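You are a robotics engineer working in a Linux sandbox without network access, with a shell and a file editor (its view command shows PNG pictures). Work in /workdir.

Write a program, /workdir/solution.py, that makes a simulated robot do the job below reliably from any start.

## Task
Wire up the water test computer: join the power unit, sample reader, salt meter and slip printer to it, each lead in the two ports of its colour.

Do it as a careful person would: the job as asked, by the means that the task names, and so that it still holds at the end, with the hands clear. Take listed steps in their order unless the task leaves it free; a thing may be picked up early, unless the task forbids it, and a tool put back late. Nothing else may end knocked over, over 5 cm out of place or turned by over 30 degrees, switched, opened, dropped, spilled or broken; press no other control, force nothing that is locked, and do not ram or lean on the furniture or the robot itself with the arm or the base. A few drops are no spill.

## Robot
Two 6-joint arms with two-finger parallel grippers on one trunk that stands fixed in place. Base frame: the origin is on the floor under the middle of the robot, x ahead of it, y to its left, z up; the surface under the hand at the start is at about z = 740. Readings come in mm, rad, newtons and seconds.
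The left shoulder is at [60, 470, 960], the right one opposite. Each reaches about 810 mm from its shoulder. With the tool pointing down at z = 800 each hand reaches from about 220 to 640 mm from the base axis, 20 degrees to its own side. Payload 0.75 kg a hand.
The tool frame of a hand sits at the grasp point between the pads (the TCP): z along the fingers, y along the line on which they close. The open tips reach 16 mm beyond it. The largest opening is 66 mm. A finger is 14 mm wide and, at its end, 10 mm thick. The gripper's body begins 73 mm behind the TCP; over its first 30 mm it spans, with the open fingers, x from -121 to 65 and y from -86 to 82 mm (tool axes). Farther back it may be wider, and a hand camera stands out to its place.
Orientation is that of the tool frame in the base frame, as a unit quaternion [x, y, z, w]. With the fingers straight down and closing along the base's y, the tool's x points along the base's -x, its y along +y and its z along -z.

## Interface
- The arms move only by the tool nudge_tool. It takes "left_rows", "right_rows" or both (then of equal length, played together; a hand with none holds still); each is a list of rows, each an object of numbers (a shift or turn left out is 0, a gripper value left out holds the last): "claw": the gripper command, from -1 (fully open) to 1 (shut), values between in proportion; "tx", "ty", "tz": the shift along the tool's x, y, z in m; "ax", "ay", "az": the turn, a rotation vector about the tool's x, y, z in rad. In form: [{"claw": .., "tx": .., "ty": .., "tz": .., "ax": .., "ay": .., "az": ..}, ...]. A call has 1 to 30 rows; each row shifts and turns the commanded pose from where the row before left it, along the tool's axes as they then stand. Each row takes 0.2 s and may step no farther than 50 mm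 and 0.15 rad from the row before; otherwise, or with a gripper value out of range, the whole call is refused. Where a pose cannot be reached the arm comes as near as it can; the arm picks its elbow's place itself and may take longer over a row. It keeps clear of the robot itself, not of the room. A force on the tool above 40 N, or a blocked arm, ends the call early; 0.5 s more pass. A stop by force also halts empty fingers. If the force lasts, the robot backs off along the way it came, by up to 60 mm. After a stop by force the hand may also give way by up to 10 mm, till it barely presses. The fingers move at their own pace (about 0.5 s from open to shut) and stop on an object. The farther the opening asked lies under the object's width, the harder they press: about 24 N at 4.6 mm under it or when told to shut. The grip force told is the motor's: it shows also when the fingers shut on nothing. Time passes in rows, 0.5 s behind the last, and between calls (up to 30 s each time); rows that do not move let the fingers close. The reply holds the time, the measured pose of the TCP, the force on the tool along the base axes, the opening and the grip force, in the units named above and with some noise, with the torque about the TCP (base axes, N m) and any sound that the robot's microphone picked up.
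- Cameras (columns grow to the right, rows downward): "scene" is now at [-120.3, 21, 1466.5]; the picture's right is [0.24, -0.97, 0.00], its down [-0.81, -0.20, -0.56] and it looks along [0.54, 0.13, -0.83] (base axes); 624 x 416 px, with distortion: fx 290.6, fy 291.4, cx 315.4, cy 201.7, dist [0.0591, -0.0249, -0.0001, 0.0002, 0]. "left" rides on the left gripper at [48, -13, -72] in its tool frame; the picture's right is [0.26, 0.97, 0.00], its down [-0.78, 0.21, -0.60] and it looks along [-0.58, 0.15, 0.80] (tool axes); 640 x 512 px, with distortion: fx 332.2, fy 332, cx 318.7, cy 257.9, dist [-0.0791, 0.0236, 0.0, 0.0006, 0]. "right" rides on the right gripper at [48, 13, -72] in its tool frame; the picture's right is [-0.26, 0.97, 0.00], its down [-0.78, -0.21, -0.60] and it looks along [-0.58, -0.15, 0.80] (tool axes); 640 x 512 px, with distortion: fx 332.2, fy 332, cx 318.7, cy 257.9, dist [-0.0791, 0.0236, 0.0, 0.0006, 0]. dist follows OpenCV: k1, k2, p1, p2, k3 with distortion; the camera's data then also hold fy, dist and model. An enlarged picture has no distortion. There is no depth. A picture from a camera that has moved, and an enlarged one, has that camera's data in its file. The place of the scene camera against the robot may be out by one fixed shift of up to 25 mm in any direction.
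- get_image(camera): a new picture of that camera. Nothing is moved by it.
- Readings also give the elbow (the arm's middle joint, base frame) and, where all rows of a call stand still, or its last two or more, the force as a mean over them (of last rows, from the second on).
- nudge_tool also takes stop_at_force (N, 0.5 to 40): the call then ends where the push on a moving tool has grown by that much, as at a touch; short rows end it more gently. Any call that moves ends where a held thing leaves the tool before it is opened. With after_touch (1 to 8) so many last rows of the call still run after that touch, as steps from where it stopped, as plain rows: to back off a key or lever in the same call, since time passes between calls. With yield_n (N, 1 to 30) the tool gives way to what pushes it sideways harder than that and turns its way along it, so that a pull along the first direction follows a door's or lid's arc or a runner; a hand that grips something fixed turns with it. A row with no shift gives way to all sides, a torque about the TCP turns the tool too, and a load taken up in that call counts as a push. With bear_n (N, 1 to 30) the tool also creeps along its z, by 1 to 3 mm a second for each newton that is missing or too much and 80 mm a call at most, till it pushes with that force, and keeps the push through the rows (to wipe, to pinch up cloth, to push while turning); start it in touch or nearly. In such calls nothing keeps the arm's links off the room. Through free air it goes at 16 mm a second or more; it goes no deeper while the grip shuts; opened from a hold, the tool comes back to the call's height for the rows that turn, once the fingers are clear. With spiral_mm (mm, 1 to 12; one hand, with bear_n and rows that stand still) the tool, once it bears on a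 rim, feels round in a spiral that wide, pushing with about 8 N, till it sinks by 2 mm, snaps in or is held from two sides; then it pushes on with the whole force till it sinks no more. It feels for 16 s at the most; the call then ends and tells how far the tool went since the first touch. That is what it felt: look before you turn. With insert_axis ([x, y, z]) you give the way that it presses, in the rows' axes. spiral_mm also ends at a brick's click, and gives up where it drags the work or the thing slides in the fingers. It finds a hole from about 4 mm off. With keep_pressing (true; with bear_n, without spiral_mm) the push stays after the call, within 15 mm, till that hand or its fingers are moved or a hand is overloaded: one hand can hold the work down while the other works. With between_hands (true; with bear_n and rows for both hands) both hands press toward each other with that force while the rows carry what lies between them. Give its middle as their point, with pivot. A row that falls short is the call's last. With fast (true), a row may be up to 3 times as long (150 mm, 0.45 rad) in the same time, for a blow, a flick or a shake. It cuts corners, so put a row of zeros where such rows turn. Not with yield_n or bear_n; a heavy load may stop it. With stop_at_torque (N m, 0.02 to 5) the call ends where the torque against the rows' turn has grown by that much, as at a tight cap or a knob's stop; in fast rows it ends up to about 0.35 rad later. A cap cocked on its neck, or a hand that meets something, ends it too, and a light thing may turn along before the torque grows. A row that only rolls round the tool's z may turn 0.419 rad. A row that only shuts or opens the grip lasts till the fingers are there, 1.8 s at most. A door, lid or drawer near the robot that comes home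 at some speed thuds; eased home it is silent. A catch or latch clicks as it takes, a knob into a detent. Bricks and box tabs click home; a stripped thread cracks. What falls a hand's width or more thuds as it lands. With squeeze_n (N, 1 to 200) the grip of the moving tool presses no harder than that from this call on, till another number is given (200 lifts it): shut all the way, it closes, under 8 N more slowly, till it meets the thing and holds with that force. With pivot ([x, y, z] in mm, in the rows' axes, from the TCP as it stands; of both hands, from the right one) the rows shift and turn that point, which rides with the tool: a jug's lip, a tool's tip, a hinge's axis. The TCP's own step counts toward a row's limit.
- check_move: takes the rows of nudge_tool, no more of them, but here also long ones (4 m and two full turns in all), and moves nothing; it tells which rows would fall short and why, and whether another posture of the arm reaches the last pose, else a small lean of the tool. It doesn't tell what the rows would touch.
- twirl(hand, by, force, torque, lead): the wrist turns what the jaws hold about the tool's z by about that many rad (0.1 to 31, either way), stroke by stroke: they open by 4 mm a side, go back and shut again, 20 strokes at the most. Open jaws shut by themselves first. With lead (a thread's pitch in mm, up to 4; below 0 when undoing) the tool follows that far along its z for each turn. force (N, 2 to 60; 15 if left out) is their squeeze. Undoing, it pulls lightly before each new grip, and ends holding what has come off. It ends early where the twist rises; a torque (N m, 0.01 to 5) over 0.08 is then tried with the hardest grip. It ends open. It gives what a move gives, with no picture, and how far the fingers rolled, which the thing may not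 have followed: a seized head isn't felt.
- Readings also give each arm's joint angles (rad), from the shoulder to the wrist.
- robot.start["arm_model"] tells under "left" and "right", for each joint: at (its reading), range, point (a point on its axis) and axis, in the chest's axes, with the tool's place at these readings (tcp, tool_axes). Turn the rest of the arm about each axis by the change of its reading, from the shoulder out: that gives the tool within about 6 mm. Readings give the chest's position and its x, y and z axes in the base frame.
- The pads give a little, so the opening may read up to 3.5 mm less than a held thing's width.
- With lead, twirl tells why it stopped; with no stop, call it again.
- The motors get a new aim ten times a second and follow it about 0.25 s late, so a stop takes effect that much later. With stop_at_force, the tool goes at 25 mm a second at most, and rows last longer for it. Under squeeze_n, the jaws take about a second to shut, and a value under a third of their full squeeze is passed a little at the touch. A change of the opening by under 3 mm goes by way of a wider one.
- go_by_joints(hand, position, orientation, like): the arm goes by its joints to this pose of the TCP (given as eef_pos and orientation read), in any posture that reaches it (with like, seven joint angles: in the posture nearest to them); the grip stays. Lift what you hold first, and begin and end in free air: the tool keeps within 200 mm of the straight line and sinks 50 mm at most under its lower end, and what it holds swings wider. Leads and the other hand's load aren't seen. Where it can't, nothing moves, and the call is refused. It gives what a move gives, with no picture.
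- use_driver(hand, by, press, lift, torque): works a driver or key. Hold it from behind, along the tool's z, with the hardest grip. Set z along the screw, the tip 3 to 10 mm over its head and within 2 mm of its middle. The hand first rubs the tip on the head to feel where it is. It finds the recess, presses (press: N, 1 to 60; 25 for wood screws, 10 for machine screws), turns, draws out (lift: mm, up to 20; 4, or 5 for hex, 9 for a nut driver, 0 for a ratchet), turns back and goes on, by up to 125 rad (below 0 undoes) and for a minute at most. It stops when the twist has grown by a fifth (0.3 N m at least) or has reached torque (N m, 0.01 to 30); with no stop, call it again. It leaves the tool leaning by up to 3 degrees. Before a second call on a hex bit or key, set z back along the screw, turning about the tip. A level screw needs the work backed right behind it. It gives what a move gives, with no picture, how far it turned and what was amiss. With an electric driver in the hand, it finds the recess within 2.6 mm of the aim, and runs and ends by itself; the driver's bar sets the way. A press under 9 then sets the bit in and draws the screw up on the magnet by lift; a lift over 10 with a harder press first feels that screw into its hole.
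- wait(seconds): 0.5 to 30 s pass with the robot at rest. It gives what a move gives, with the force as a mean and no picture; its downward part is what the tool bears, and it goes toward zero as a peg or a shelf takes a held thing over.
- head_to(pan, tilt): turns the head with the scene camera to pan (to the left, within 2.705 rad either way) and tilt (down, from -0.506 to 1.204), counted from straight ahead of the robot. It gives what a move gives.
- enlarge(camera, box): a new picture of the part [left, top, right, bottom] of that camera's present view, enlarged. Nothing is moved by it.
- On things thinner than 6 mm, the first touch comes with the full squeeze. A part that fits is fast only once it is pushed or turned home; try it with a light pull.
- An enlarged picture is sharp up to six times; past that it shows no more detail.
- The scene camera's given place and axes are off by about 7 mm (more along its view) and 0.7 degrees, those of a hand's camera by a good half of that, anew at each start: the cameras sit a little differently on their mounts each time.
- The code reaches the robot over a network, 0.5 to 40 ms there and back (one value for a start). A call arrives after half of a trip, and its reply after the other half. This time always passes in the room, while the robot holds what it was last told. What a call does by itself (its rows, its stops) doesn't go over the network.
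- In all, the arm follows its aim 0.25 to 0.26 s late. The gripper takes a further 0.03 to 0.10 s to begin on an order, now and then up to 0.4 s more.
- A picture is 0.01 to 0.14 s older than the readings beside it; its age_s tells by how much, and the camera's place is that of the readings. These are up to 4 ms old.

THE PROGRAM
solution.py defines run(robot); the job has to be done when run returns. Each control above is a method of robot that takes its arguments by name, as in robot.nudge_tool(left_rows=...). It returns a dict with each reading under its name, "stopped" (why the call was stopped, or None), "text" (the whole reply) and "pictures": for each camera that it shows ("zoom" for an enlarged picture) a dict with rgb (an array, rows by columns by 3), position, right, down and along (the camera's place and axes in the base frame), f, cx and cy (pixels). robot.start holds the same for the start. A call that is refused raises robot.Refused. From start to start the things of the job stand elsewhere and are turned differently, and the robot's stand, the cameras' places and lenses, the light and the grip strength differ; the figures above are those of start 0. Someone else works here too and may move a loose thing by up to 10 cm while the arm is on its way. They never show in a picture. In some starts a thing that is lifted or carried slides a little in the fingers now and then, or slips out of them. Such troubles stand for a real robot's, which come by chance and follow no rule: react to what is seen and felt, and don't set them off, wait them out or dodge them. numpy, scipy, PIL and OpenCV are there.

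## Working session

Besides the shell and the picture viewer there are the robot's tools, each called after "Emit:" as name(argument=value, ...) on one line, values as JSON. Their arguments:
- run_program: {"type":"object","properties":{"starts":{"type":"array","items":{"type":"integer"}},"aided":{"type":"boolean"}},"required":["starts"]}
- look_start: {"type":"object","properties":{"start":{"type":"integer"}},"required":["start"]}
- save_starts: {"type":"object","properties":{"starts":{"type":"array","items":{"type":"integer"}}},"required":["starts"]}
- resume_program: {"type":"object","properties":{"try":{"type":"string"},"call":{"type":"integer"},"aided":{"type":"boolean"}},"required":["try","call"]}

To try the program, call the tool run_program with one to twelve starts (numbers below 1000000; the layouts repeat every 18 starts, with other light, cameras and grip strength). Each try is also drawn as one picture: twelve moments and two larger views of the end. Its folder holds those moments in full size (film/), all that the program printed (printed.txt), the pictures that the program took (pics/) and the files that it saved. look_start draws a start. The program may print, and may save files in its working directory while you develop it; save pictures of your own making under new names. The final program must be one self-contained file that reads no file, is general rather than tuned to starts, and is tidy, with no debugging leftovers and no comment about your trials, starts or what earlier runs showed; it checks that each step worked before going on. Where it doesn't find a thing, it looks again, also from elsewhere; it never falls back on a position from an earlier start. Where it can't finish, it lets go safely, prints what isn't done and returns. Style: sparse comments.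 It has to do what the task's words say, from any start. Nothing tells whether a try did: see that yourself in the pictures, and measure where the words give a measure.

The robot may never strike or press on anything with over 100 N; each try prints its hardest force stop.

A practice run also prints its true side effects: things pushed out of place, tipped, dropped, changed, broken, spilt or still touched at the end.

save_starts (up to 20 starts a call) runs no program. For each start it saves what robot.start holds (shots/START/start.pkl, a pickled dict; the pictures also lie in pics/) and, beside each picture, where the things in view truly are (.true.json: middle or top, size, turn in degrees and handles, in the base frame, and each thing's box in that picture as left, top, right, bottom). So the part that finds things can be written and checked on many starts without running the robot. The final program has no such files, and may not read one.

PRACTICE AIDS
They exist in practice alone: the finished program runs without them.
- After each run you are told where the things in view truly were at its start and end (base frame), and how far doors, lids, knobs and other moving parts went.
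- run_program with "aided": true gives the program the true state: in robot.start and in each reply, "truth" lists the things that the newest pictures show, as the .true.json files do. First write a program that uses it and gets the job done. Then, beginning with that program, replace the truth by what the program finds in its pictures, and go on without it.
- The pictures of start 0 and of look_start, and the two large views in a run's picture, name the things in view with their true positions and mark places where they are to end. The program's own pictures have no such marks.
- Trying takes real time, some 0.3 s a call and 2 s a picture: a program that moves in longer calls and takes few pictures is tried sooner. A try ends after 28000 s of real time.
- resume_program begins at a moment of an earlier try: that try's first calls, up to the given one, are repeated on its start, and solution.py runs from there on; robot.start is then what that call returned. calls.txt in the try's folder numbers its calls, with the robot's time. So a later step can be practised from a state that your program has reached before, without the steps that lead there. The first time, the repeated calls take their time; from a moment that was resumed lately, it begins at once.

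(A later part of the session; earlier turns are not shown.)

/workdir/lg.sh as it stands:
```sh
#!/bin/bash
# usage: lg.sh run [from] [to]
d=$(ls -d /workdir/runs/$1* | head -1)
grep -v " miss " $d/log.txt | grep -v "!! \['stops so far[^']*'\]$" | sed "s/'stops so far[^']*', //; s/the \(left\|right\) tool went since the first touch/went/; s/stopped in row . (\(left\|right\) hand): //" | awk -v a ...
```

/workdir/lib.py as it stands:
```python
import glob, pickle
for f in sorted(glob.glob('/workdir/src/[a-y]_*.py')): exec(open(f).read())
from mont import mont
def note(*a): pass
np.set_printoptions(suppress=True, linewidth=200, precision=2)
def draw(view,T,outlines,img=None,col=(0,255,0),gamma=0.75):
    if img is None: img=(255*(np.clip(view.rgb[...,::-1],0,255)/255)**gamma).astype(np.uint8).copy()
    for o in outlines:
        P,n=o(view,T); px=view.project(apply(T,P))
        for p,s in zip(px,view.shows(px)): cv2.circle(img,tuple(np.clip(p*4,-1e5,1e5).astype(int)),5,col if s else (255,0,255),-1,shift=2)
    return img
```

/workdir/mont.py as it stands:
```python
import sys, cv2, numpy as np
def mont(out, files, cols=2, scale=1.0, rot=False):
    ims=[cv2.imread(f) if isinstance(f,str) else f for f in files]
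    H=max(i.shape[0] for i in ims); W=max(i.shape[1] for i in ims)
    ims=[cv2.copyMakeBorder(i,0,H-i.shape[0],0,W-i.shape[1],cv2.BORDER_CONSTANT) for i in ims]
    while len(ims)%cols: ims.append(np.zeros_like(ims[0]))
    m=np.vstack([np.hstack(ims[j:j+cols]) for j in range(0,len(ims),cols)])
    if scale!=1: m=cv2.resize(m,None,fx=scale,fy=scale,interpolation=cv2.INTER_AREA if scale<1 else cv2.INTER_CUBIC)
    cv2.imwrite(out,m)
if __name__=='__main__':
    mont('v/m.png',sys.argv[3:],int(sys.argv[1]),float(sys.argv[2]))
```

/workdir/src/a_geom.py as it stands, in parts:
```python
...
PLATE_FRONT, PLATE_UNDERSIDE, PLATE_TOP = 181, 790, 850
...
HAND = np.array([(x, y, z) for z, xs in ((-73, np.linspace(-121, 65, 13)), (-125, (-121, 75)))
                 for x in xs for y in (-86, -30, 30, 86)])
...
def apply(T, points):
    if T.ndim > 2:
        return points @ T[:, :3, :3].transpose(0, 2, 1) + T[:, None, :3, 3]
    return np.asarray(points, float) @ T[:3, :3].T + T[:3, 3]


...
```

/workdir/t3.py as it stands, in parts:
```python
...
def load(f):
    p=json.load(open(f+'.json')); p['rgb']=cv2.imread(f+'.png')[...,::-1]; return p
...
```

Emit:
run_program(starts=[110,97,96])

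```text
start 110: the program ran to its end; ended at 65 s after 44 calls; force stops 0; side effects: none; picture: runs/026_start110/film.png
truly, at the start (base frame, mm): blue lead middle [210.0, 312.0, 743.0]; blue plug middle [324.0, 399.0, 747.0], turned -85.0 degrees; blue plug middle [336.0, 245.0, 747.0], turned -85.0 degrees; black lead middle [239.0, 22.0, 744.0]; black plug middle [367.0, 87.0, 747.0], turned -96.0 degrees; black plug middle [351.0, -66.0, 747.0], turned -95.0 degrees; yellow lead middle [255.0, -72.0, 743.0]; yellow plug middle [388.0, -16.0, 747.0], turned -99.0 degrees; yellow plug middle [363.0, -168.0, 747.0], turned -99.0 degrees; red lead middle [249.0, -307.0, 743.0]; red plug middle [370.0, -227.0, 747.0], turned -89.0 degrees; red plug middle [373.0, -381.0, 747.0], turned -89.0 degrees; test computer middle [552.0, 9.0, 877.0], turned -90.0 degrees; sample reader middle [543.0, 245.0, 791.0], turned -87.0 degrees; salt meter middle [528.0, -221.0, 780.0], turned -93.0 degrees
truly, at the end (base frame, mm): blue lead middle [210.0, 312.0, 743.0]; blue plug middle [324.0, 399.0, 747.0], turned -85.0 degrees; blue plug middle [336.0, 245.0, 747.0], turned -85.0 degrees; black lead middle [239.0, 22.0, 744.0]; black plug middle [367.0, 87.0, 747.0], turned -96.0 degrees; black plug middle [351.0, -66.0, 747.0], turned -95.0 degrees; yellow lead middle [255.0, -72.0, 743.0]; yellow plug middle [388.0, -16.0, 747.0], turned -99.0 degrees; yellow plug middle [363.0, -168.0, 747.0], turned -99.0 degrees; red lead middle [249.0, -307.0, 743.0]; red plug middle [370.0, -227.0, 747.0], turned -89.0 degrees; red plug middle [373.0, -381.0, 747.0], turned -89.0 degrees; reagent tablet box middle [300.0, 690.0, 748.0], turned 7.0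 degrees; slip printer middle [536.0, -376.0, 805.0], turned -96.0 degrees; power unit middle [534.0, 417.0, 783.0], turned -81.0 degrees; white mailer right inner wall middle [319.0, 807.0, 741.0], turned to 0.0 degrees (shut 90.0, open 0.0)
truly, parts that move: white mailer right inner wall turns from 90 (shut) to 0 (open) degrees: 0 at the start, 0 to 0 on the way, 0 at the end
Trouble: the red plug lies otherwise than it seemed.
Not done: no plug is surely home in the black port of the power unit, the black port of the computer, the blue port of the sample reader, the blue port of the computer, the red port of the salt meter, the red port of the computer, the yellow port of the slip printer, the yellow port of the computer.

start 97: the program ran to its end; ended at 406 s after 335 calls; force stops 2, the hardest at 45 N; side effects: none; picture: runs/026_start97/film.png
truly, at the start (base frame, mm): blue lead middle [254.0, 195.0, 743.0]; blue plug middle [367.0, 282.0, 747.0], turned -85.0 degrees; blue plug middle [380.0, 129.0, 747.0], turned -85.0 degrees; black lead middle [173.0, 86.0, 744.0]; black plug middle [294.0, 154.0, 748.0], turned -96.0 degrees; black plug middle [291.0, -2.0, 747.0], turned -97.0 degrees; yellow lead middle [220.0, 39.0, 743.0]; yellow plug middle [364.0, 28.0, 747.0], turned -126.0 degrees; yellow plug middle [272.0, -95.0, 747.0], turned -127.0 degrees; red lead middle [118.0, -272.0, 739.0]; red plug middle [249.0, -212.0, 747.0], turned -97.0 degrees; red plug middle [230.0, -364.0, 747.0], turned -97.0 degrees; salt meter middle [490.0, -231.0, 780.0], turned -95.0 degrees; test computer middle [505.0, 0.0, 877.0], turned -90.0 degrees; sample reader middle [492.0, 248.0, 791.0], turned -87.0 degrees; slip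 printer middle [496.0, -382.0, 805.0], turned -93.0 degrees
truly, at the end (base frame, mm): blue lead middle [265.0, 182.0, 743.0]; blue plug middle [392.0, 243.0, 747.0], turned -95.0 degrees; blue plug middle [380.0, 129.0, 747.0], turned -82.0 degrees; black lead middle [179.0, 94.0, 745.0]; black plug middle [301.0, 154.0, 747.0], turned -97.0 degrees; black plug middle [297.0, 29.0, 747.0], turned -84.0 degrees; yellow lead middle [218.0, 36.0, 743.0]; yellow plug middle [364.0, 28.0, 747.0], turned -126.0 degrees; yellow plug middle [280.0, -69.0, 747.0], turned -99.0 degrees; red lead middle [260.0, -64.0, 752.0]; red plug middle [417.0, 31.0, 780.0], turned -90.0 degrees; red plug middle [285.0, -254.0, 747.0], turned -152.0 degrees; power unit middle [493.0, 399.0, 783.0], turned -91.0 degrees; slip printer middle [496.0, -382.0, 805.0], turned -93.0 degrees; reagent tablet box middle [250.0, 690.0, 748.0], turned 7.0 degrees; sample reader middle [492.0, 248.0, 791.0], turned -87.0 degrees
test trouble the right arm was stopped: stopped in row 3 (right hand): the force on the tool passed its limit at 45 N (the readings are from after the stop); the commanded pose is now the measured one
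test trouble the fingers did not close cleanly on the red plug
Trouble: the left arm was stopped: stopped in row 2 (left hand): the force on the tool passed its limit at 40 N (the readings are from after the stop); the commanded pose is now the measured one.
Not done: no plug is surely home in the black port of the power unit, the black port of the computer, the blue port of the computer, the red port of the salt meter, the yellow port of the slip printer, the yellow port of the computer.

start 96: the program ran to its end; ended at 404 s after 314 calls; force stops 3, the hardest at 40 N; side effects: none; picture: runs/026_start96/film.png
truly, at the start (base frame, mm): blue lead middle [269.0, 285.0, 744.0]; blue plug middle [389.0, 363.0, 747.0], turned -90.0 degrees; blue plug middle [389.0, 209.0, 747.0], turned -89.0 degrees; black lead middle [326.0, 200.0, 743.0]; black plug middle [464.0, 236.0, 747.0], turned -108.0 degrees; black plug middle [417.0, 90.0, 747.0], turned -108.0 degrees; yellow lead middle [332.0, -41.0, 743.0]; yellow plug middle [452.0, 41.0, 747.0], turned -88.0 degrees; yellow plug middle [457.0, -113.0, 747.0], turned -88.0 degrees; red lead middle [275.0, -259.0, 743.0]; red plug middle [396.0, -178.0, 747.0], turned -88.0 degrees; red plug middle [400.0, -332.0, 747.0], turned -88.0 degrees; salt meter middle [582.0, -177.0, 780.0], turned -91.0 degrees; test computer middle [590.0, 48.0, 877.0], turned -85.0 degrees; slip printer middle [580.0, -324.0, 805.0], turned -91.0 degrees
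truly, at the end (base frame, mm): blue lead middle [330.0, 268.0, 744.0]; blue plug middle [495.0, 277.0, 747.0], turned -106.0 degrees; blue plug middle [389.0, 206.0, 747.0], turned -80.0 degrees; black lead middle [326.0, 200.0, 743.0]; black plug middle [464.0, 236.0, 747.0], turned -108.0 degrees; black plug middle [417.0, 90.0, 747.0], turned -108.0 degrees; yellow lead middle [386.0, -177.0, 751.0]; yellow plug middle [453.0, 23.0, 747.0], turned -32.0 degrees; yellow plug middle [492.0, -323.0, 780.0], turned -91.0 degrees; red lead middle [377.0, -63.0, 748.0]; red plug middle [486.0, 67.0, 747.0], turned -73.0 degrees; red plug middle [491.0, -177.0, 780.0], turned -90.0 degrees; power unit middle [582.0, 454.0, 783.0], turned -67.0 degrees; reagent tablet box middle [350.0, 740.0, 748.0], turned 7.0 degrees; slip printer middle [580.0, -325.0, 805.0], turned -91.0 degrees; sample reader middle [598.0, 287.0, 791.0], turned -86.0 degrees
test trouble the right arm was stopped: stopped in row 2 (right hand): the force on the tool passed its limit at 40 N (the readings are from after the stop); the commanded pose is now the measured one
Not done: no plug is surely home in the black port of the power unit, the black port of the computer, the blue port of the sample reader, the blue port of the computer, the red port of the computer, the yellow port of the computer.
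```

```bash
cd /workdir; W=150 ./lg.sh 026_start110 43; echo; grep -v -E " (held|near|enter|seat|front|port|calibration|stand|register|ports) | loose (bla|blu|yel)" runs/026_start96/log.txt | sed -n '/TEST nasty/,$p' | cut -c1-150 | sed "s/(the readings.*//; s/'stops so far[^']*', //" 
```

```text
#63 p10 TEST nasty <212 -108 747 y70>
#65 p11 plug red 0.85 0.91 [8.5 -4.0 -3.7 -2.0 -1.2 6.0]
#67 p12 plug2 [0.0 0.0 0.0 -0.8 -1.3 -0.0] 0.98 clutter (0, 0, 0, 0, 0, 0, 14, 23, 37, 49, 57, 68, 79, 85)
#69 p12 miss [2.7 2.6 9.5]
#71 p12 !! ['stopped in row 2 (right hand): the force on the tool passed its limit at 40 N 
test trouble the right arm was stopped: stopped in row 2 (right hand): the force on the tool passed its limit at 40 N 
#77 p12 loose red ((0.82, <430 -178 747 y-39>))
#78 p12 TEST twist [0.0 166.0 0.0]
#80 p13 plug red 0.79 0.69 [12.1 -2.2 -1.4 -2.0 -0.8 5.7]
#82 p14 plug2 [0.0 0.0 0.0 -1.1 -0.9 -0.0] 0.82 clutter (0, 0, 11, 21, 28, 32, 39, 46, 55, 64, 68, 66, 64, 64)
#84 p14 miss [1.0 -0.1 1.3]
#86 p14 grip -17.00 0 17.00
#86 p14 TOW
#91 p15 plug red 0.87 0.69 [6.4 1.7 -0.2 -1.6 -0.9 6.0]
#93 p16 plug2 [0.0 0.0 0.0 -1.1 -0.5 -0.0] 0.76 clutter (4, 5, 4, 5, 6, 5, 3, 3, 13, 23, 32, 36, 41, 49)
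#95 p16 miss [-0.5 0.5 0.4]
#96 p16 grip -3.00 0 16.80
#96 p16 DRAW BACK
#106 p16 loose red ((0.97, <365 -50 747 y18>))
#107 p16 TEST twist [0.0 154.0 0.0]
#111 p18 plug red 0.95 0.97 [9.4 1.2 1.6 0.4 0.9 -1.5]
#113 p19 plug2 [0.0 0.0 0.0 -0.4 -0.4 -0.0] 0.97 clutter (0, 0, 0, 0, 0, 0, 0, 0, 0, 0, 0, 0, 0, 0)
#115 p19 miss [0.7 -1.4 -0.4]
#116 p19 grip -3.00 0 16.70
#138 p25 !! ['heard: snap']
#139 p25 !! ['stopped in row 2 (left hand): the force on the tool passed its limit at 40 N 
#153 p26 plug blue 0.89 0.94 [4.5 0.0 -5.0 1.8 3.2 -2.4]
#155 p27 plug2 [0.0 0.0 0.0 0.3 1.7 -0.0] 0.96 clutter (2, 2, 2, 0, 0, 0, 0, 0, 0, 0, 0, 0, 0, 0)
#157 p27 miss [-1.4 -0.4 -1.0]
#158 p27 grip -5.00 0 16.60
#173 p33 !! ['heard: snap']
#185 p34 plug yellow 0.86 0.68 [8.4 -7.9 -6.5 -7.2 -1.7 5.1]
#187 p35 plug2 [0.0 0.0 0.0 2.0 -1.4 0.0] 0.73 clutter (5, 8, 8, 5, 1, 2, 5, 6, 11, 16, 46, 99, 151, 170)
#189 p35 miss [0.8 3.7 1.2]
#191 p35 grip -3.00 0 17.00
#207 p41 !! ['heard: snap']
#221 p43 miss [1.5 -0.8 0.7]
#222 p43 grip -3 0 16.90
#223 p43 !! ['heard: pop']
#233 p45 miss [0.3 -1.0 -0.8]
#234 p45 grip -3 0 17.10
#245 p47 miss [0.1 0.1 0.1]
#246 p47 grip -3 0 17.00
#247 p47 !! ['heard: pop']
#257 p49 miss [-0.2 0.4 -0.5]
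#258 p49 grip -3 0 16.80
#263 p49 TEST inspect
#269 p51 miss [-0.3 0.3 -0.6]
#270 p51 grip -3 0 0.00
#279 p53 miss [0.3 -1.4 0.2]
#280 p53 grip -3 0 0.10
#293 p56 miss [0.4 1.8 1.0]
#294 p56 grip -3 0 16.90
#298 p56 !! ['stopped in row 3 (right hand): the force on the tool passed its limit at 40 N 
```

```bash
cd /workdir; tail -5 runs/026_start110/log.txt | cut -c1-150; for r in 96 97; do echo; grep -v -E "^#[0-9]+ p[0-9]+ (held|near|enter|front|port|calibration|stand|register|ports|loose|miss) " runs/026_start$r/log.txt | sed -n '/TEST pull/,$p' | cut -c1-150 | sed "s/(the readings.*//; s/'stops so far[^']*', //; s/the //g" ; done;  grep -v -E "^#[0-9]+ p[0-9]+ (held|near|enter|seat|front|port|calibration|stand|register|ports|plug2) | loose (bla|blu|yel)" runs/026_start97/log.txt | sed -n '1,/TEST pull/p' | cut -c1-130 | sed "s/(the readings.*//; s/'stops so far[^']*', //; s/the //g" | head -60
```

```text
#38 p2 loose yellow ((0.92, <352 -173 747 y-9>), (0.92, <377 -21 747 y-9>))
#39 p2 plan the red port of the salt meter <360 -388 747 y0> right tilt 14.00 cost 2.14 spot None 
#41 p3 plug red 0.86 0.71 [13.1 -4.5 -8.3 -1.8 1.3 3.5]
Trouble: the red plug lies otherwise than it seemed.
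Not done: no plug is surely home in the black port of the power unit, the black port of the computer, the blue port of the sample reader, the blue por

#222 p43 TEST pull blue port of sample reader 9
#223 p43 !! ['heard: pop']
#229 p44 inspect red port of salt meter gap -0.37 0.97 47 0.55 [-0.1 -2.5 1.5 -0.0 -0.3 -0.5] [-0.0 -0.0 -0.0 -0.0 -0.0] 50
#231 p45 inspect red port of salt meter gap -0.32 0.99 51 0.56 [-0.9 1.4 -0.7 -0.0 -0.2 0.1] [0.0 -0.0 -0.0 -0.0 -0.0] 18
#234 p45 grip -3 0 17.10
#234 p45 TEST pull red port of salt meter 6
#241 p46 inspect red port of computer gap -0.44 0.99 47 0.66 [1.7 2.3 1.2 0.0 -0.6 1.1] [-0.3 -0.1 0.0 -0.0 0.0] 50
#243 p47 inspect red port of computer gap -0.38 0.99 50 0.66 [-1.0 -1.2 -0.9 0.0 -0.4 -0.1] [-0.3 -0.1 0.0 0.0 0.0] 18
#246 p47 grip -3 0 17.00
#246 p47 TEST pull red port of computer 12
#247 p47 !! ['heard: pop']
#253 p48 inspect yellow port of slip printer gap -0.54 0.99 41 0.47 [-0.7 -2.8 0.9 -0.0 -0.5 -0.8] [0.1 0.0 0.0 0.0 -0.0] 50
#255 p49 inspect yellow port of slip printer gap -0.78 0.98 41 0.51 [-0.1 1.3 -0.2 -0.0 -0.4 0.1] [0.2 -0.1 -0.0 -0.0 -0.0] 18
#258 p49 grip -3 0 16.80
#258 p49 TEST pull yellow port of slip printer 6
#263 p49 TEST inspect
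#265 p50 inspect red port of computer gap 7.41 0.99 46 0.14 [1.5 1.7 0.8 0.0 -0.5 0.1] [-0.2 -0.0 -0.0 -0.0 0.0] 50
#267 p51 inspect red port of computer gap 9.77 0.99 51 0.11 [-1.6 -1.6 -0.6 -0.0 -0.4 -0.2] [-1.4 -0.0 0.0 0.0 0.0] 18
#270 p51 grip -3 0 0.00
#275 p52 inspect blue port of sample reader gap 6.17 1.00 41 0.18 [0.7 2.0 0.6 0.0 -0.2 0.1] [0.0 -0.0 0.0 0.0 -0.0] 50
#277 p53 inspect blue port of sample reader gap 7.59 1.00 51 0.20 [-1.1 -2.0 -1.2 -0.0 -0.2 -0.1] [-1.0 -0.0 0.0 0.0 -0.0] 18
#280 p53 grip -3 0 0.10
#287 p54 inspect red port of salt meter gap 0.88 0.97 47 0.56 [-0.3 -2.8 0.6 0.0 -0.2 0.5] [-0.1 -0.0 -0.0 0.0 0.0] 50
#289 p55 inspect yellow port of slip printer gap 3.11 0.99 41 0.50 [0.7 -1.6 0.2 -0.0 -0.5 -0.0] [-0.7 -0.0 0.0 0.0 0.0] 50
#291 p56 inspect yellow port of slip printer gap 2.49 0.99 41 0.64 [-0.5 1.4 -0.2 -0.0 -0.3 0.0] [-0.5 -0.1 -0.0 0.0 -0.0] 18
#294 p56 grip -3 0 16.90
#295 p56 seat [10.6 1.5 -0.3] [-19.6 -5.8 7.5] False
#296 p56 seat [12.8 1.7 -0.2] [-26.2 -7.4 10.0] False
#297 p56 seat [13.1 1.5 -0.5] [-32.5 -9.0 16.1] False
#298 p56 !! ['stopped in row 3 (right hand): force on tool passed its limit at 40 N 
#298 p56 seat [12.9 1.4 -0.7] [-2.1 -0.3 3.5] False
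#303 p57 inspect yellow port of slip printer gap 0.36 0.96 41 0.49 [0.5 -1.4 0.6 -0.0 -0.4 -0.1] [0.0 -0.0 0.0 0.0 -0.0] 50
#305 p57 TEST doubtful (red port of computer, blue port of sample reader)
#308 p58 inspect red port of salt meter gap 0.85 0.99 47 0.57 [0.0 -0.0 0.2 -0.0 -0.2 0.0] [-0.2 -0.0 -0.0 0.0 0.0] 50
#310 p59 inspect yellow port of slip printer gap -0.68 0.99 41 0.63 [-0.3 0.1 -0.6 -0.0 -0.5 -0.0] [0.3 -0.0 -0.0 -0.0 -0.0] 50
Not done: no plug is surely home in black port of power unit, black port of computer, blue port of sample reader, blue por

#322 p57 TEST pull blue port of sample reader 9
#323 p57 !! ['heard: pop']
#329 p58 inspect red port of computer gap -0.56 0.99 48 0.78 [0.7 3.1 1.1 0.0 -0.4 0.7] [-0.0 -0.1 0.0 -0.0 0.0] 50
#331 p59 inspect red port of computer gap -0.53 0.99 47 0.79 [0.0 -0.3 0.2 0.0 -0.4 0.0] [0.0 -0.1 0.0 0.0 0.0] 18
#332 p59 !! ['stopped in row 2 (left hand): force on tool passed its limit at 40 N 
Trouble: left arm was stopped: stopped in row 2 (left hand): force on tool passed its limit at 40 N 
Not done: no plug is surely home in black port of power unit, black port of computer, blue port of computer, red port of t
#37 p3 verify red <226 -365 747 y-6> ((0.95, <242 -380 747 y-6>))
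#37 p3 loose red ((0.89, <245 -213 747 y-6>), (0.75, <226 -365 747 y-6>))
#38 p3 plan red port of salt meter <226 -365 747 y-6> right tilt 0.00 cost 14.38 spot <280 -276 747 y0> 
#40 p4 plug red 0.93 0.96 [9.8 -11.0 -3.3 1.8 -1.7 1.5]
#44 p5 miss [1.3 1.3 6.8]
#46 p5 grip -3.00 0 16.90
#55 p5 loose red ((0.96, <271 -266 747 y12>), (0.88, <245 -212 747 y-9>))
#55 p5 TEST nasty <212 -147 747 y70>
#57 p6 plug red 0.93 0.96 [10.4 -14.9 -7.5 -1.1 -3.2 3.2]
#61 p7 !! ['stopped in row 3 (right hand): force on tool passed its limit at 45 N 
test trouble right arm was stopped: stopped in row 3 (right hand): force on tool passed its limit at 45 N (reading
#67 p7 loose red ((0.96, <271 -266 747 y12>), (0.88, <245 -212 747 y-6>))
#68 p7 plan red port of computer <245 -212 747 y-6> right tilt -15.00 cost 14.65 spot <280 -42 747 y0> 
#68 p7 TEST twist [-0.0 -165.0 -0.0]
#70 p8 plug red 0.92 0.96 [9.7 -10.6 -7.2 2.6 -2.2 0.9]
#74 p9 miss [0.6 -0.4 -0.4]
#75 p9 grip -3.00 0 16.90
#84 p9 loose red ((0.97, <275 -32 747 y3>), (0.96, <277 -266 747 y-15>))
#85 p9 plan red port of computer <275 -32 747 y3> left tilt 14.00 cost 1.96 spot None 
#85 p9 TEST twist [0.0 166.0 0.0]
#89 p11 plug red 0.97 0.94 [2.8 5.5 -1.6 1.5 1.2 -2.6]
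#93 p12 miss [-0.0 -0.3 -0.5]
#94 p12 grip -23.00 0 16.90
#94 p12 TOW
#99 p13 plug red 0.97 0.97 [0.8 4.4 2.1 2.0 4.7 3.0]
#103 p14 miss [0.6 0.3 3.6]
#105 p14 grip -23.00 0 16.90
#105 p14 TOW
#110 p15 plug red 0.97 0.88 [0.4 2.4 2.4 -0.7 3.9 2.0]
#114 p16 miss [-0.7 0.0 1.0]
#115 p16 grip -23.00 0 16.70
#115 p16 TOW
#120 p17 plug red 0.99 0.96 [1.9 2.3 2.1 0.6 3.5 1.0]
#124 p18 miss [-0.7 -0.6 -0.1]
#125 p18 grip -23.00 0 16.60
#125 p18 TOW
#130 p19 plug red 0.97 0.97 [1.9 3.3 2.2 1.6 4.4 3.1]
#134 p20 miss [0.2 -0.3 0.7]
#135 p20 grip -19.00 0 16.80
#135 p20 TOW
#140 p21 plug red 0.98 0.97 [0.7 3.6 1.8 1.5 4.4 2.7]
#144 p22 miss [-0.4 -0.3 0.8]
#145 p22 grip -15.00 0 17.00
#145 p22 TOW
#150 p23 plug red 0.99 0.96 [1.6 1.1 1.3 0.2 2.7 0.9]
#154 p24 miss [-0.3 0.5 0.6]
#155 p24 grip -15.00 0 17.00
#155 p24 TOW
test trouble fingers did not close cleanly on red plug
#165 p24 loose red ((0.96, <277 -266 747 y-15>), (0.93, <277 -12 747 y15>))
#166 p24 plan red port of computer <277 -12 747 y15> left tilt 14.00 cost 5.82 spot None 
#166 p24 TEST twist [0.0 166.0 0.0]
#170 p26 plug red 0.97 0.96 [4.6 5.4 -0.8 0.6 0.7 -2.3]
#174 p27 miss [0.1 -1.7 0.1]
#175 p27 grip -15.00 0 16.80
#175 p27 TOW
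#180 p28 plug red 0.99 0.97 [1.8 2.7 1.7 1.5 4.1 2.5]
#184 p29 miss [-2.2 0.3 -0.8]
#186 p29 grip -13.00 0 16.70
#186 p29 TOW
```

```bash
cd /workdir; python3 - <<'E'
from lib import *
R=pickle.load(open('runs/026_start97/rec.pkl','rb'))['rec']
for r in R:
    if 328<=r['n']<=333 or 59<=r['n']<=61: print(r['n'],r['side'],len(r['rows']),r['tool0'][:3,3],r['command'][:3,3],r['tool'][:3,3],round(np.degrees(np.arcsin(r['tool'][0,2]))),r['force'],r['width'],bool(r['stopped']))
E
grep -E "plan the red port of the comp" runs/026_start97/log.txt | tail -2;  python3 - <<'E'
import cv2,numpy as np
fs=[('026_start97',n) for n in (58,59,7,12)]
ims=[cv2.resize(cv2.imread(f'/workdir/runs/{r}/dbg/{n:03d}.jpg'),(400,320)) for r,n in fs]
cv2.imwrite('/workdir/v/m.png',np.hstack(ims))
E
```

```text
60 right 4 [ 260.2 -214.6  780.3] [ 252.58 -218.15  756.65] [ 252.9 -216.7  764.3] -12 [-8.1, -14.6, 30.3] 39.2 False
61 right 3 [ 252.9 -216.7  764.3] [ 247.34 -221.85  750.94] [ 253.2 -217.5  764.4] -12 [-4.2, -2.5, 3.6] 38.2 True
328 left 16 [283.8 477.1 975.9] [417.08  31.97 842.86] [421.3  36.1 843. ] 15 [-11.8, 15.7, 0.1] 61.9 False
330 left 2 [421.3  36.1 843. ] [414.48  35.03 808.08] [423.4  33.3 835.9] 16 [-1.6, -0.9, 28.2] 63.4 False
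332 left 3 [423.4  33.3 835.9] [412.34  34.89 791.31] [422.7  33.4 836. ] 16 [-2.5, 3.6, -0.9] 56.1 True
333 left 1 [422.7  33.4 836. ] [422.7  33.4 836. ] [422.9  33.8 836.1] 16 [-5.1, 7.5, -0.6] 34.3 False
#85 p9 plan the red port of the computer <275 -32 747 y3> left tilt 14.00 cost 1.96 spot None 
#166 p24 plan the red port of the computer <277 -12 747 y15> left tilt 14.00 cost 5.82 spot None 
```

View /workdir/v/m.png

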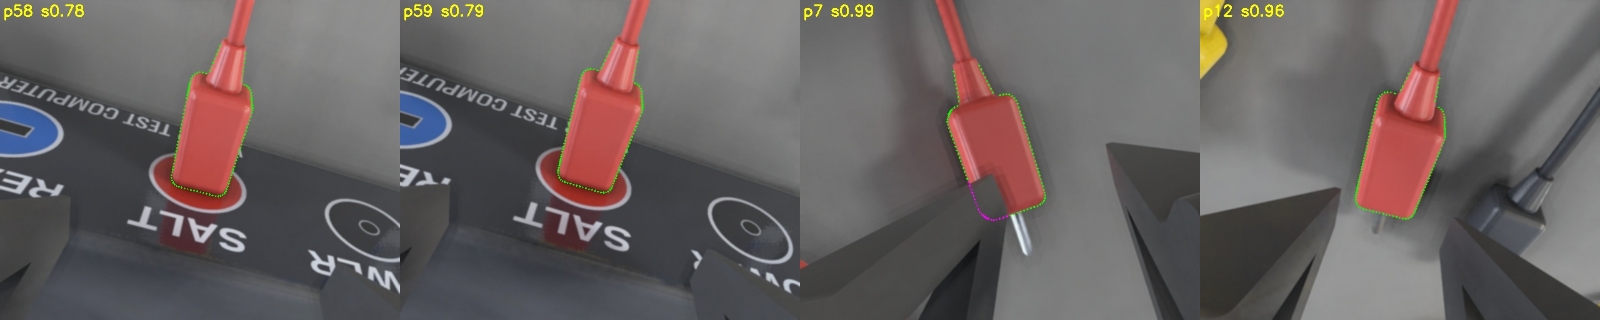

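```bash
cd /workdir; python3 - <<'E'
from lib import *
import re
for d in sorted(glob.glob('runs/02[1-6]_*')):
    try: R={r['n']:r for r in pickle.load(open(d+'/rec.pkl','rb'))['rec']}
    except Exception as e: continue
    last=-5
    for l in open(d+'/log.txt'):
        w=l.split()
        if len(w)>2 and w[2]=='plug': pl=' '.join(w[3:9])
        if len(w)>2 and w[2]=='plug2': p2=w[9]
        if len(w)>2 and w[2]=='miss':
            n=int(w[0][1:]); m=[float(x) for x in re.findall(r'-?\d+\.\d',l)]
            if n>last+1 and n in R:
                T=R[n]['tool']; b=apply(T,HAND); gap=np.maximum(b[:,0]-PLATE_FRONT,b[:,2]-PLATE_TOP).min()
                if m[2]>4 or gap<12: print(d[5:],n,m,T[:3,3].round(),'gap',round(gap),'F',R[n]['force'],pl,p2)
            last=n
E
```

```text
021_start59 90 [3.3, -1.5, 8.5] [379. 281. 770.] gap 80 F [-5.9, 4.1, 28.0] blue 0.98 0.96 [1.8 -9.3 2.3 0.97
021_start59 449 [-0.4, 1.3, -2.6] [303. -12. 752.] gap -7 F [11.8, -28.3, -6.7] red 0.89 0.94 [-6.5 -3.3 -0.6 0.97
021_start69 550 [0.7, -1.4, -0.2] [252. 153. 759.] gap -7 F [-7.2, 6.0, 4.2] yellow 0.87 0.91 [9.5 -2.0 -4.9 0.94
021_start69 953 [2.2, 3.9, 7.3] [433. -23. 769.] gap 129 F [9.4, 12.1, 0.4] yellow 0.96 0.80 [-6.3 -3.8 1.5 0.87
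021_start69 1100 [0.9, 0.6, 0.8] [306. -65. 763.] gap 8 F [-4.2, -9.0, 4.5] red 0.98 0.92 [4.2 7.6 3.6 0.96
021_start69 1127 [-0.5, 0.0, -0.7] [304. -49. 762.] gap 5 F [-1.8, 4.2, 4.0] red 0.97 0.94 [-5.6 -4.0 -2.2 0.97
021_start73 112 [-0.5, 0.7, 7.1] [359. -97. 759.] gap 58 F [-12.2, -14.3, 22.0] yellow 0.92 0.89 [12.1 -11.3 -3.1 0.73
021_start73 486 [-0.5, 0.4, 6.0] [341. -47. 759.] gap 31 F [-10.5, -11.7, 22.2] yellow 0.82 0.67 [10.8 -11.2 -6.0 0.76
021_start73 625 [-0.3, 0.9, 0.7] [323. -98. 759.] gap 12 F [2.1, 2.0, 5.5] red 0.89 0.87 [0.3 -11.2 -6.6 0.80
021_start73 713 [-0.3, -1.7, -0.3] [296. 188. 761.] gap 4 F [-6.4, 8.6, 5.3] blue 0.82 0.87 [2.0 5.9 -1.1 0.98
021_start73 760 [0.6, 1.9, 5.6] [ 332. -110.  758.] gap 32 F [-8.5, -12.3, 16.2] red 0.82 0.71 [11.9 -12.7 -9.9 0.42
021_start73 791 [0.9, 2.2, 6.7] [281. -24. 755.] gap 15 F [4.6, 7.8, 15.5] red 0.82 0.68 [12.3 -18.0 -13.7 0.42
021_start73 820 [-0.0, 0.1, 2.7] [278.   5. 755.] gap 6 F [-9.5, -18.3, 7.5] red 0.85 0.73 [7.2 -16.8 -4.0 0.53
021_start73 877 [-0.0, -0.2, -0.5] [276.  -4. 763.] gap 0 F [-1.0, 5.1, 4.7] red 0.89 0.87 [8.2 4.2 1.4 0.91
021_start75 539 [1.8, 1.3, -0.2] [ 286. -214.  760.] gap 8 F [-5.9, -6.5, 4.9] red 0.95 0.98 [-0.6 -2.8 -3.1 0.98
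021_start79 82 [0.6, 0.6, 0.3] [ 231. -360.  762.] gap -15 F [-7.4, -3.6, 7.8] red 0.94 0.81 [-4.9 5.1 -3.5 0.82
021_start79 109 [1.1, 1.7, 0.7] [ 279. -260.  763.] gap 5 F [2.0, 2.9, 6.5] red 0.92 0.93 [4.6 -6.7 -1.9 0.98
021_start79 267 [-0.5, 1.7, -2.0] [293.   1. 759.] gap 0 F [-2.4, 7.3, 4.7] black 0.69 0.77 [8.5 6.6 0.7 0.71
021_start79 371 [0.7, -0.4, 0.6] [303.  99. 762.] gap -9 F [1.0, -2.9, 4.3] yellow 0.98 0.90 [-1.2 -7.4 -1.5 0.98
021_start79 417 [-0.3, 1.3, -1.3] [309. 168. 758.] gap 11 F [0.5, 0.7, 4.2] black 0.83 0.83 [1.8 5.8 -4.5 0.81
021_start79 460 [-0.8, 0.3, -0.0] [270. -91. 760.] gap 5 F [1.3, 1.1, 5.5] yellow 0.85 0.73 [9.7 -5.0 -5.2 0.79
021_start79 530 [0.4, 0.0, 0.5] [ 291. -149.  755.] gap 6 F [-6.8, 16.2, 6.2] blue 0.52 0.90 [-9.5 2.9 -4.6 0.79
021_start79 576 [0.3, 0.5, -1.1] [ 228. -115.  756.] gap 0 F [-6.7, -9.6, 4.1] red 0.91 0.88 [-4.7 1.3 -5.7 0.96
021_start79 593 [0.1, 0.5, -0.3] [275. -34. 765.] gap 9 F [-0.9, 2.0, 4.6] red 0.93 0.96 [10.8 9.0 -0.4 0.99
022_start80 126 [-0.1, 0.9, 0.5] [326. -26. 765.] gap 12 F [-6.0, -14.2, 4.2] yellow 0.90 0.96 [-2.9 -0.2 3.4 0.97
022_start80 291 [0.7, -1.1, 1.1] [334.  30. 762.] gap 10 F [-6.9, -20.3, 4.8] blue 0.90 0.89 [4.1 -1.4 -0.8 0.96
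022_start84 186 [-0.5, 0.5, -1.3] [342. -14. 760.] gap 6 F [1.0, -3.5, 5.5] black 0.76 0.52 [1.7 -5.0 -1.6 0.63
022_start84 251 [2.0, 0.2, 4.1] [ 403. -211.  756.] gap 91 F [-10.1, -8.9, 14.1] yellow 0.95 0.91 [2.7 2.6 -1.4 0.78
022_start85 142 [2.7, 5.5, 10.8] [328. -63. 771.] gap 43 F [-2.8, -5.0, 19.8] yellow 0.98 0.98 [-1.7 0.6 -1.3 0.98
022_start85 324 [0.7, -0.7, 0.4] [293. 262. 761.] gap 7 F [3.8, -3.6, 4.8] black 0.87 0.76 [-3.4 -1.0 -0.2 0.84
022_start85 356 [-0.4, -0.2, 0.1] [ 261. -100.  760.] gap 7 F [1.8, 3.1, 4.5] yellow 0.97 0.97 [-4.3 0.1 -1.9 0.98
022_start85 374 [0.9, 1.0, 0.8] [282. -70. 763.] gap 1 F [-5.3, -12.3, 3.8] yellow 0.98 0.94 [1.0 0.1 -0.3 0.98
022_start85 408 [0.1, -0.3, -0.5] [278. 192. 760.] gap 1 F [2.6, -2.6, 3.8] blue 0.97 0.96 [0.2 -7.8 -1.3 0.99
022_start85 505 [-0.9, 0.2, -0.5] [320. -30. 758.] gap 1 F [-8.8, 22.9, 3.3] red 0.96 0.94 [-4.2 0.4 0.7 0.97
022_start86 331 [2.6, -1.7, 0.9] [303. 230. 761.] gap 4 F [-3.9, 3.1, 4.6] black 0.87 0.89 [6.5 0.6 -5.9 0.84
022_start87 374 [1.4, -1.4, 0.3] [272. 108. 760.] gap 3 F [-8.2, 8.7, 4.8] yellow 0.91 0.86 [5.8 -1.6 -3.5 0.97
022_start87 500 [0.1, -1.0, 0.0] [326. 206. 764.] gap 6 F [0.8, -1.8, 3.6] blue 0.98 0.96 [1.9 -7.5 1.9 0.98
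022_start87 583 [1.8, -2.4, 6.0] [450.  48. 774.] gap 148 F [-9.8, 12.9, 9.9] yellow 0.89 0.61 [-0.3 -3.3 3.2 0.57
022_start87 593 [3.7, -2.0, 5.1] [452.  34. 774.] gap 142 F [-7.6, 14.1, 10.7] yellow 0.83 0.58 [3.5 -15.9 7.5 0.71
022_start87 609 [1.8, -2.3, 5.2] [412.  64. 772.] gap 82 F [-6.7, 9.1, 9.4] yellow 0.94 0.62 [0.3 -4.6 7.8 0.95
022_start91 365 [-0.2, -0.4, -0.9] [301. 188. 759.] gap 5 F [-1.3, -1.2, 3.1] blue 0.94 0.98 [1.7 5.2 -2.3 0.99
022_start91 399 [-0.5, -1.4, -0.0] [265. -86. 756.] gap -2 F [-2.0, -5.8, 8.5] red 0.90 0.94 [-2.5 -17.4 -7.1 0.94
022_start91 417 [-0.6, -0.1, 0.4] [302.   1. 762.] gap 4 F [0.6, -2.0, 4.0] red 0.96 0.99 [9.7 2.3 -0.1 0.98
023_start92 120 [-0.4, -0.6, -0.6] [315. 402. 759.] gap 11 F [-0.9, -1.9, 3.4] blue 0.98 0.90 [2.7 -16.1 5.0 0.98
023_start96 528 [0.2, 0.5, -0.7] [345. 110. 762.] gap 11 F [1.6, -1.8, 4.7] blue 0.90 0.84 [6.1 3.0 2.8 0.94
023_start96 579 [-1.7, 0.2, -1.0] [260. -99. 756.] gap -11 F [-5.1, -12.8, 4.8] red 0.97 0.98 [-1.3 0.7 -0.2 0.98
023_start96 598 [-0.1, 0.7, -1.2] [335. -48. 764.] gap 11 F [1.9, -6.5, 4.6] red 0.96 0.96 [9.8 1.5 0.8 0.98
023_start97 75 [-0.4, 0.7, 6.7] [ 228. -361.  768.] gap -10 F [2.1, 2.6, 8.2] red 0.97 0.93 [-3.0 5.8 -4.4 0.98
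023_start97 124 [-0.4, 0.3, -0.1] [ 266. -259.  762.] gap -13 F [2.8, 2.4, 5.2] red 0.97 0.97 [-4.2 2.5 2.7 0.98
023_start97 252 [-0.0, 0.7, -1.1] [292.   0. 759.] gap 1 F [-1.4, 3.8, 2.7] black 0.83 0.71 [3.8 8.7 -2.4 0.84
023_start97 414 [0.8, 0.1, -0.2] [270. -93. 760.] gap 6 F [-4.9, -11.0, 4.9] yellow 0.94 0.95 [7.4 -2.9 -5.2 0.98
023_start97 532 [0.4, 0.9, -0.3] [ 221. -125.  757.] gap -5 F [-5.9, -9.2, 5.7] red 0.93 0.97 [-5.1 -0.1 -7.3 0.98
023_start97 549 [0.3, -0.5, 1.3] [279. -52. 766.] gap 8 F [-5.7, 17.7, 4.5] red 0.94 0.95 [5.7 6.0 1.9 0.83
024_start107 322 [-0.4, 1.6, -1.3] [330. -12. 762.] gap 9 F [-2.5, 6.5, 4.5] red 0.95 0.95 [3.5 -5.3 -1.1 0.98
024_start108 194 [-0.2, 0.4, 0.3] [342.  98. 755.] gap 4 F [-3.4, -13.7, 6.3] yellow 0.62 0.97 [-14.5 6.9 -3.1 0.93
024_start108 315 [-0.2, -0.4, 0.1] [300. 208. 758.] gap 1 F [2.1, -3.3, 6.7] black 0.72 0.63 [4.3 10.0 -0.5 0.68
024_start108 325 [1.2, -2.2, 0.6] [301. 208. 759.] gap 2 F [-3.3, 4.6, 5.7] black 0.74 0.61 [3.1 5.0 -1.2 0.69
024_start110 163 [1.6, -0.3, 5.1] [345. 254. 757.] gap 45 F [-17.1, 13.8, 25.6] blue 0.90 0.71 [10.7 -13.9 -6.2 0.48
024_start112 393 [-0.1, 1.5, -0.0] [ 262. -122.  759.] gap -8 F [2.1, 2.1, 4.1] red 0.92 0.91 [3.6 2.9 -3.7 0.87
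024_start112 412 [-1.3, 1.4, -1.7] [341. -27. 759.] gap 11 F [-7.2, 20.0, 3.8] red 0.93 0.95 [0.6 7.1 3.8 0.89
024_start123 53 [4.2, 4.5, 9.8] [ 433. -265.  771.] gap 118 F [-7.9, -0.7, 25.7] red 0.93 0.89 [-4.8 4.2 4.8 0.98
024_start123 334 [-0.2, -0.4, 0.3] [309. 241. 763.] gap 11 F [0.8, -1.1, 6.1] blue 0.98 0.98 [-0.7 -2.9 -1.1 0.99
026_start96 69 [2.7, 2.6, 9.5] [ 394. -177.  767.] gap 85 F [-5.2, -5.7, 22.6] red 0.85 0.91 [8.5 -4.0 -3.7 0.98
026_start96 115 [0.7, -1.4, -0.4] [330. -52. 766.] gap 8 F [-8.4, 24.6, 5.9] red 0.95 0.97 [9.4 1.2 1.6 0.97
026_start97 44 [1.3, 1.3, 6.8] [ 230. -360.  768.] gap -10 F [2.6, 1.3, 7.6] red 0.93 0.96 [9.8 -11.0 -3.3 0.98
026_start97 93 [-0.0, -0.3, -0.5] [258. -30. 763.] gap -4 F [-5.4, 17.5, 3.6] red 0.97 0.94 [2.8 5.5 -1.6 0.96
026_start97 103 [0.6, 0.3, 3.6] [259. -26. 767.] gap -7 F [0.2, 5.9, 3.7] red 0.97 0.97 [0.8 4.4 2.1 0.98
026_start97 114 [-0.7, 0.0, 1.0] [258. -25. 764.] gap -11 F [-5.0, 16.0, 4.7] red 0.97 0.88 [0.4 2.4 2.4 0.98
026_start97 124 [-0.7, -0.6, -0.1] [258. -23. 763.] gap -11 F [-3.8, 9.5, 4.1] red 0.99 0.96 [1.9 2.3 2.1 0.98
026_start97 134 [0.2, -0.3, 0.7] [264. -20. 764.] gap -9 F [-5.5, 16.1, 3.4] red 0.97 0.97 [1.9 3.3 2.2 0.98
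026_start97 144 [-0.4, -0.3, 0.8] [267. -16. 764.] gap -9 F [-5.2, 15.9, 4.8] red 0.98 0.97 [0.7 3.6 1.8 0.98
026_start97 154 [-0.3, 0.5, 0.6] [267. -14. 764.] gap -9 F [-6.7, 16.8, 3.4] red 0.99 0.96 [1.6 1.1 1.3 0.98
026_start97 174 [0.1, -1.7, 0.1] [268. -14. 764.] gap -10 F [-5.0, 17.6, 3.3] red 0.97 0.96 [4.6 5.4 -0.8 0.97
026_start97 184 [-2.2, 0.3, -0.8] [268.  -9. 763.] gap -12 F [-1.2, 0.6, 4.2] red 0.99 0.97 [1.8 2.7 1.7 0.98
026_start97 195 [0.4, -0.1, 0.6] [274.  -8. 764.] gap -9 F [-7.2, 15.2, 4.8] red 0.98 0.91 [2.3 1.7 1.5 0.98
026_start97 205 [-0.4, -0.6, 0.2] [274.  -7. 764.] gap -9 F [2.1, -4.2, 3.6] red 0.99 0.96 [0.4 1.1 1.4 0.98
026_start97 215 [-0.3, -0.7, 0.0] [274.  -6. 764.] gap -10 F [0.9, -4.4, 5.2] red 0.99 0.95 [1.7 2.3 1.2 0.98
026_start97 225 [-0.8, -0.9, 1.2] [277.  -2. 765.] gap -10 F [0.1, -3.3, 5.1] red 0.99 0.96 [0.9 2.3 1.6 0.98
026_start97 306 [0.4, 0.3, -0.2] [271. -89. 759.] gap -12 F [-6.0, -10.8, 4.7] yellow 0.94 0.94 [12.2 -4.2 -5.1 0.97
```

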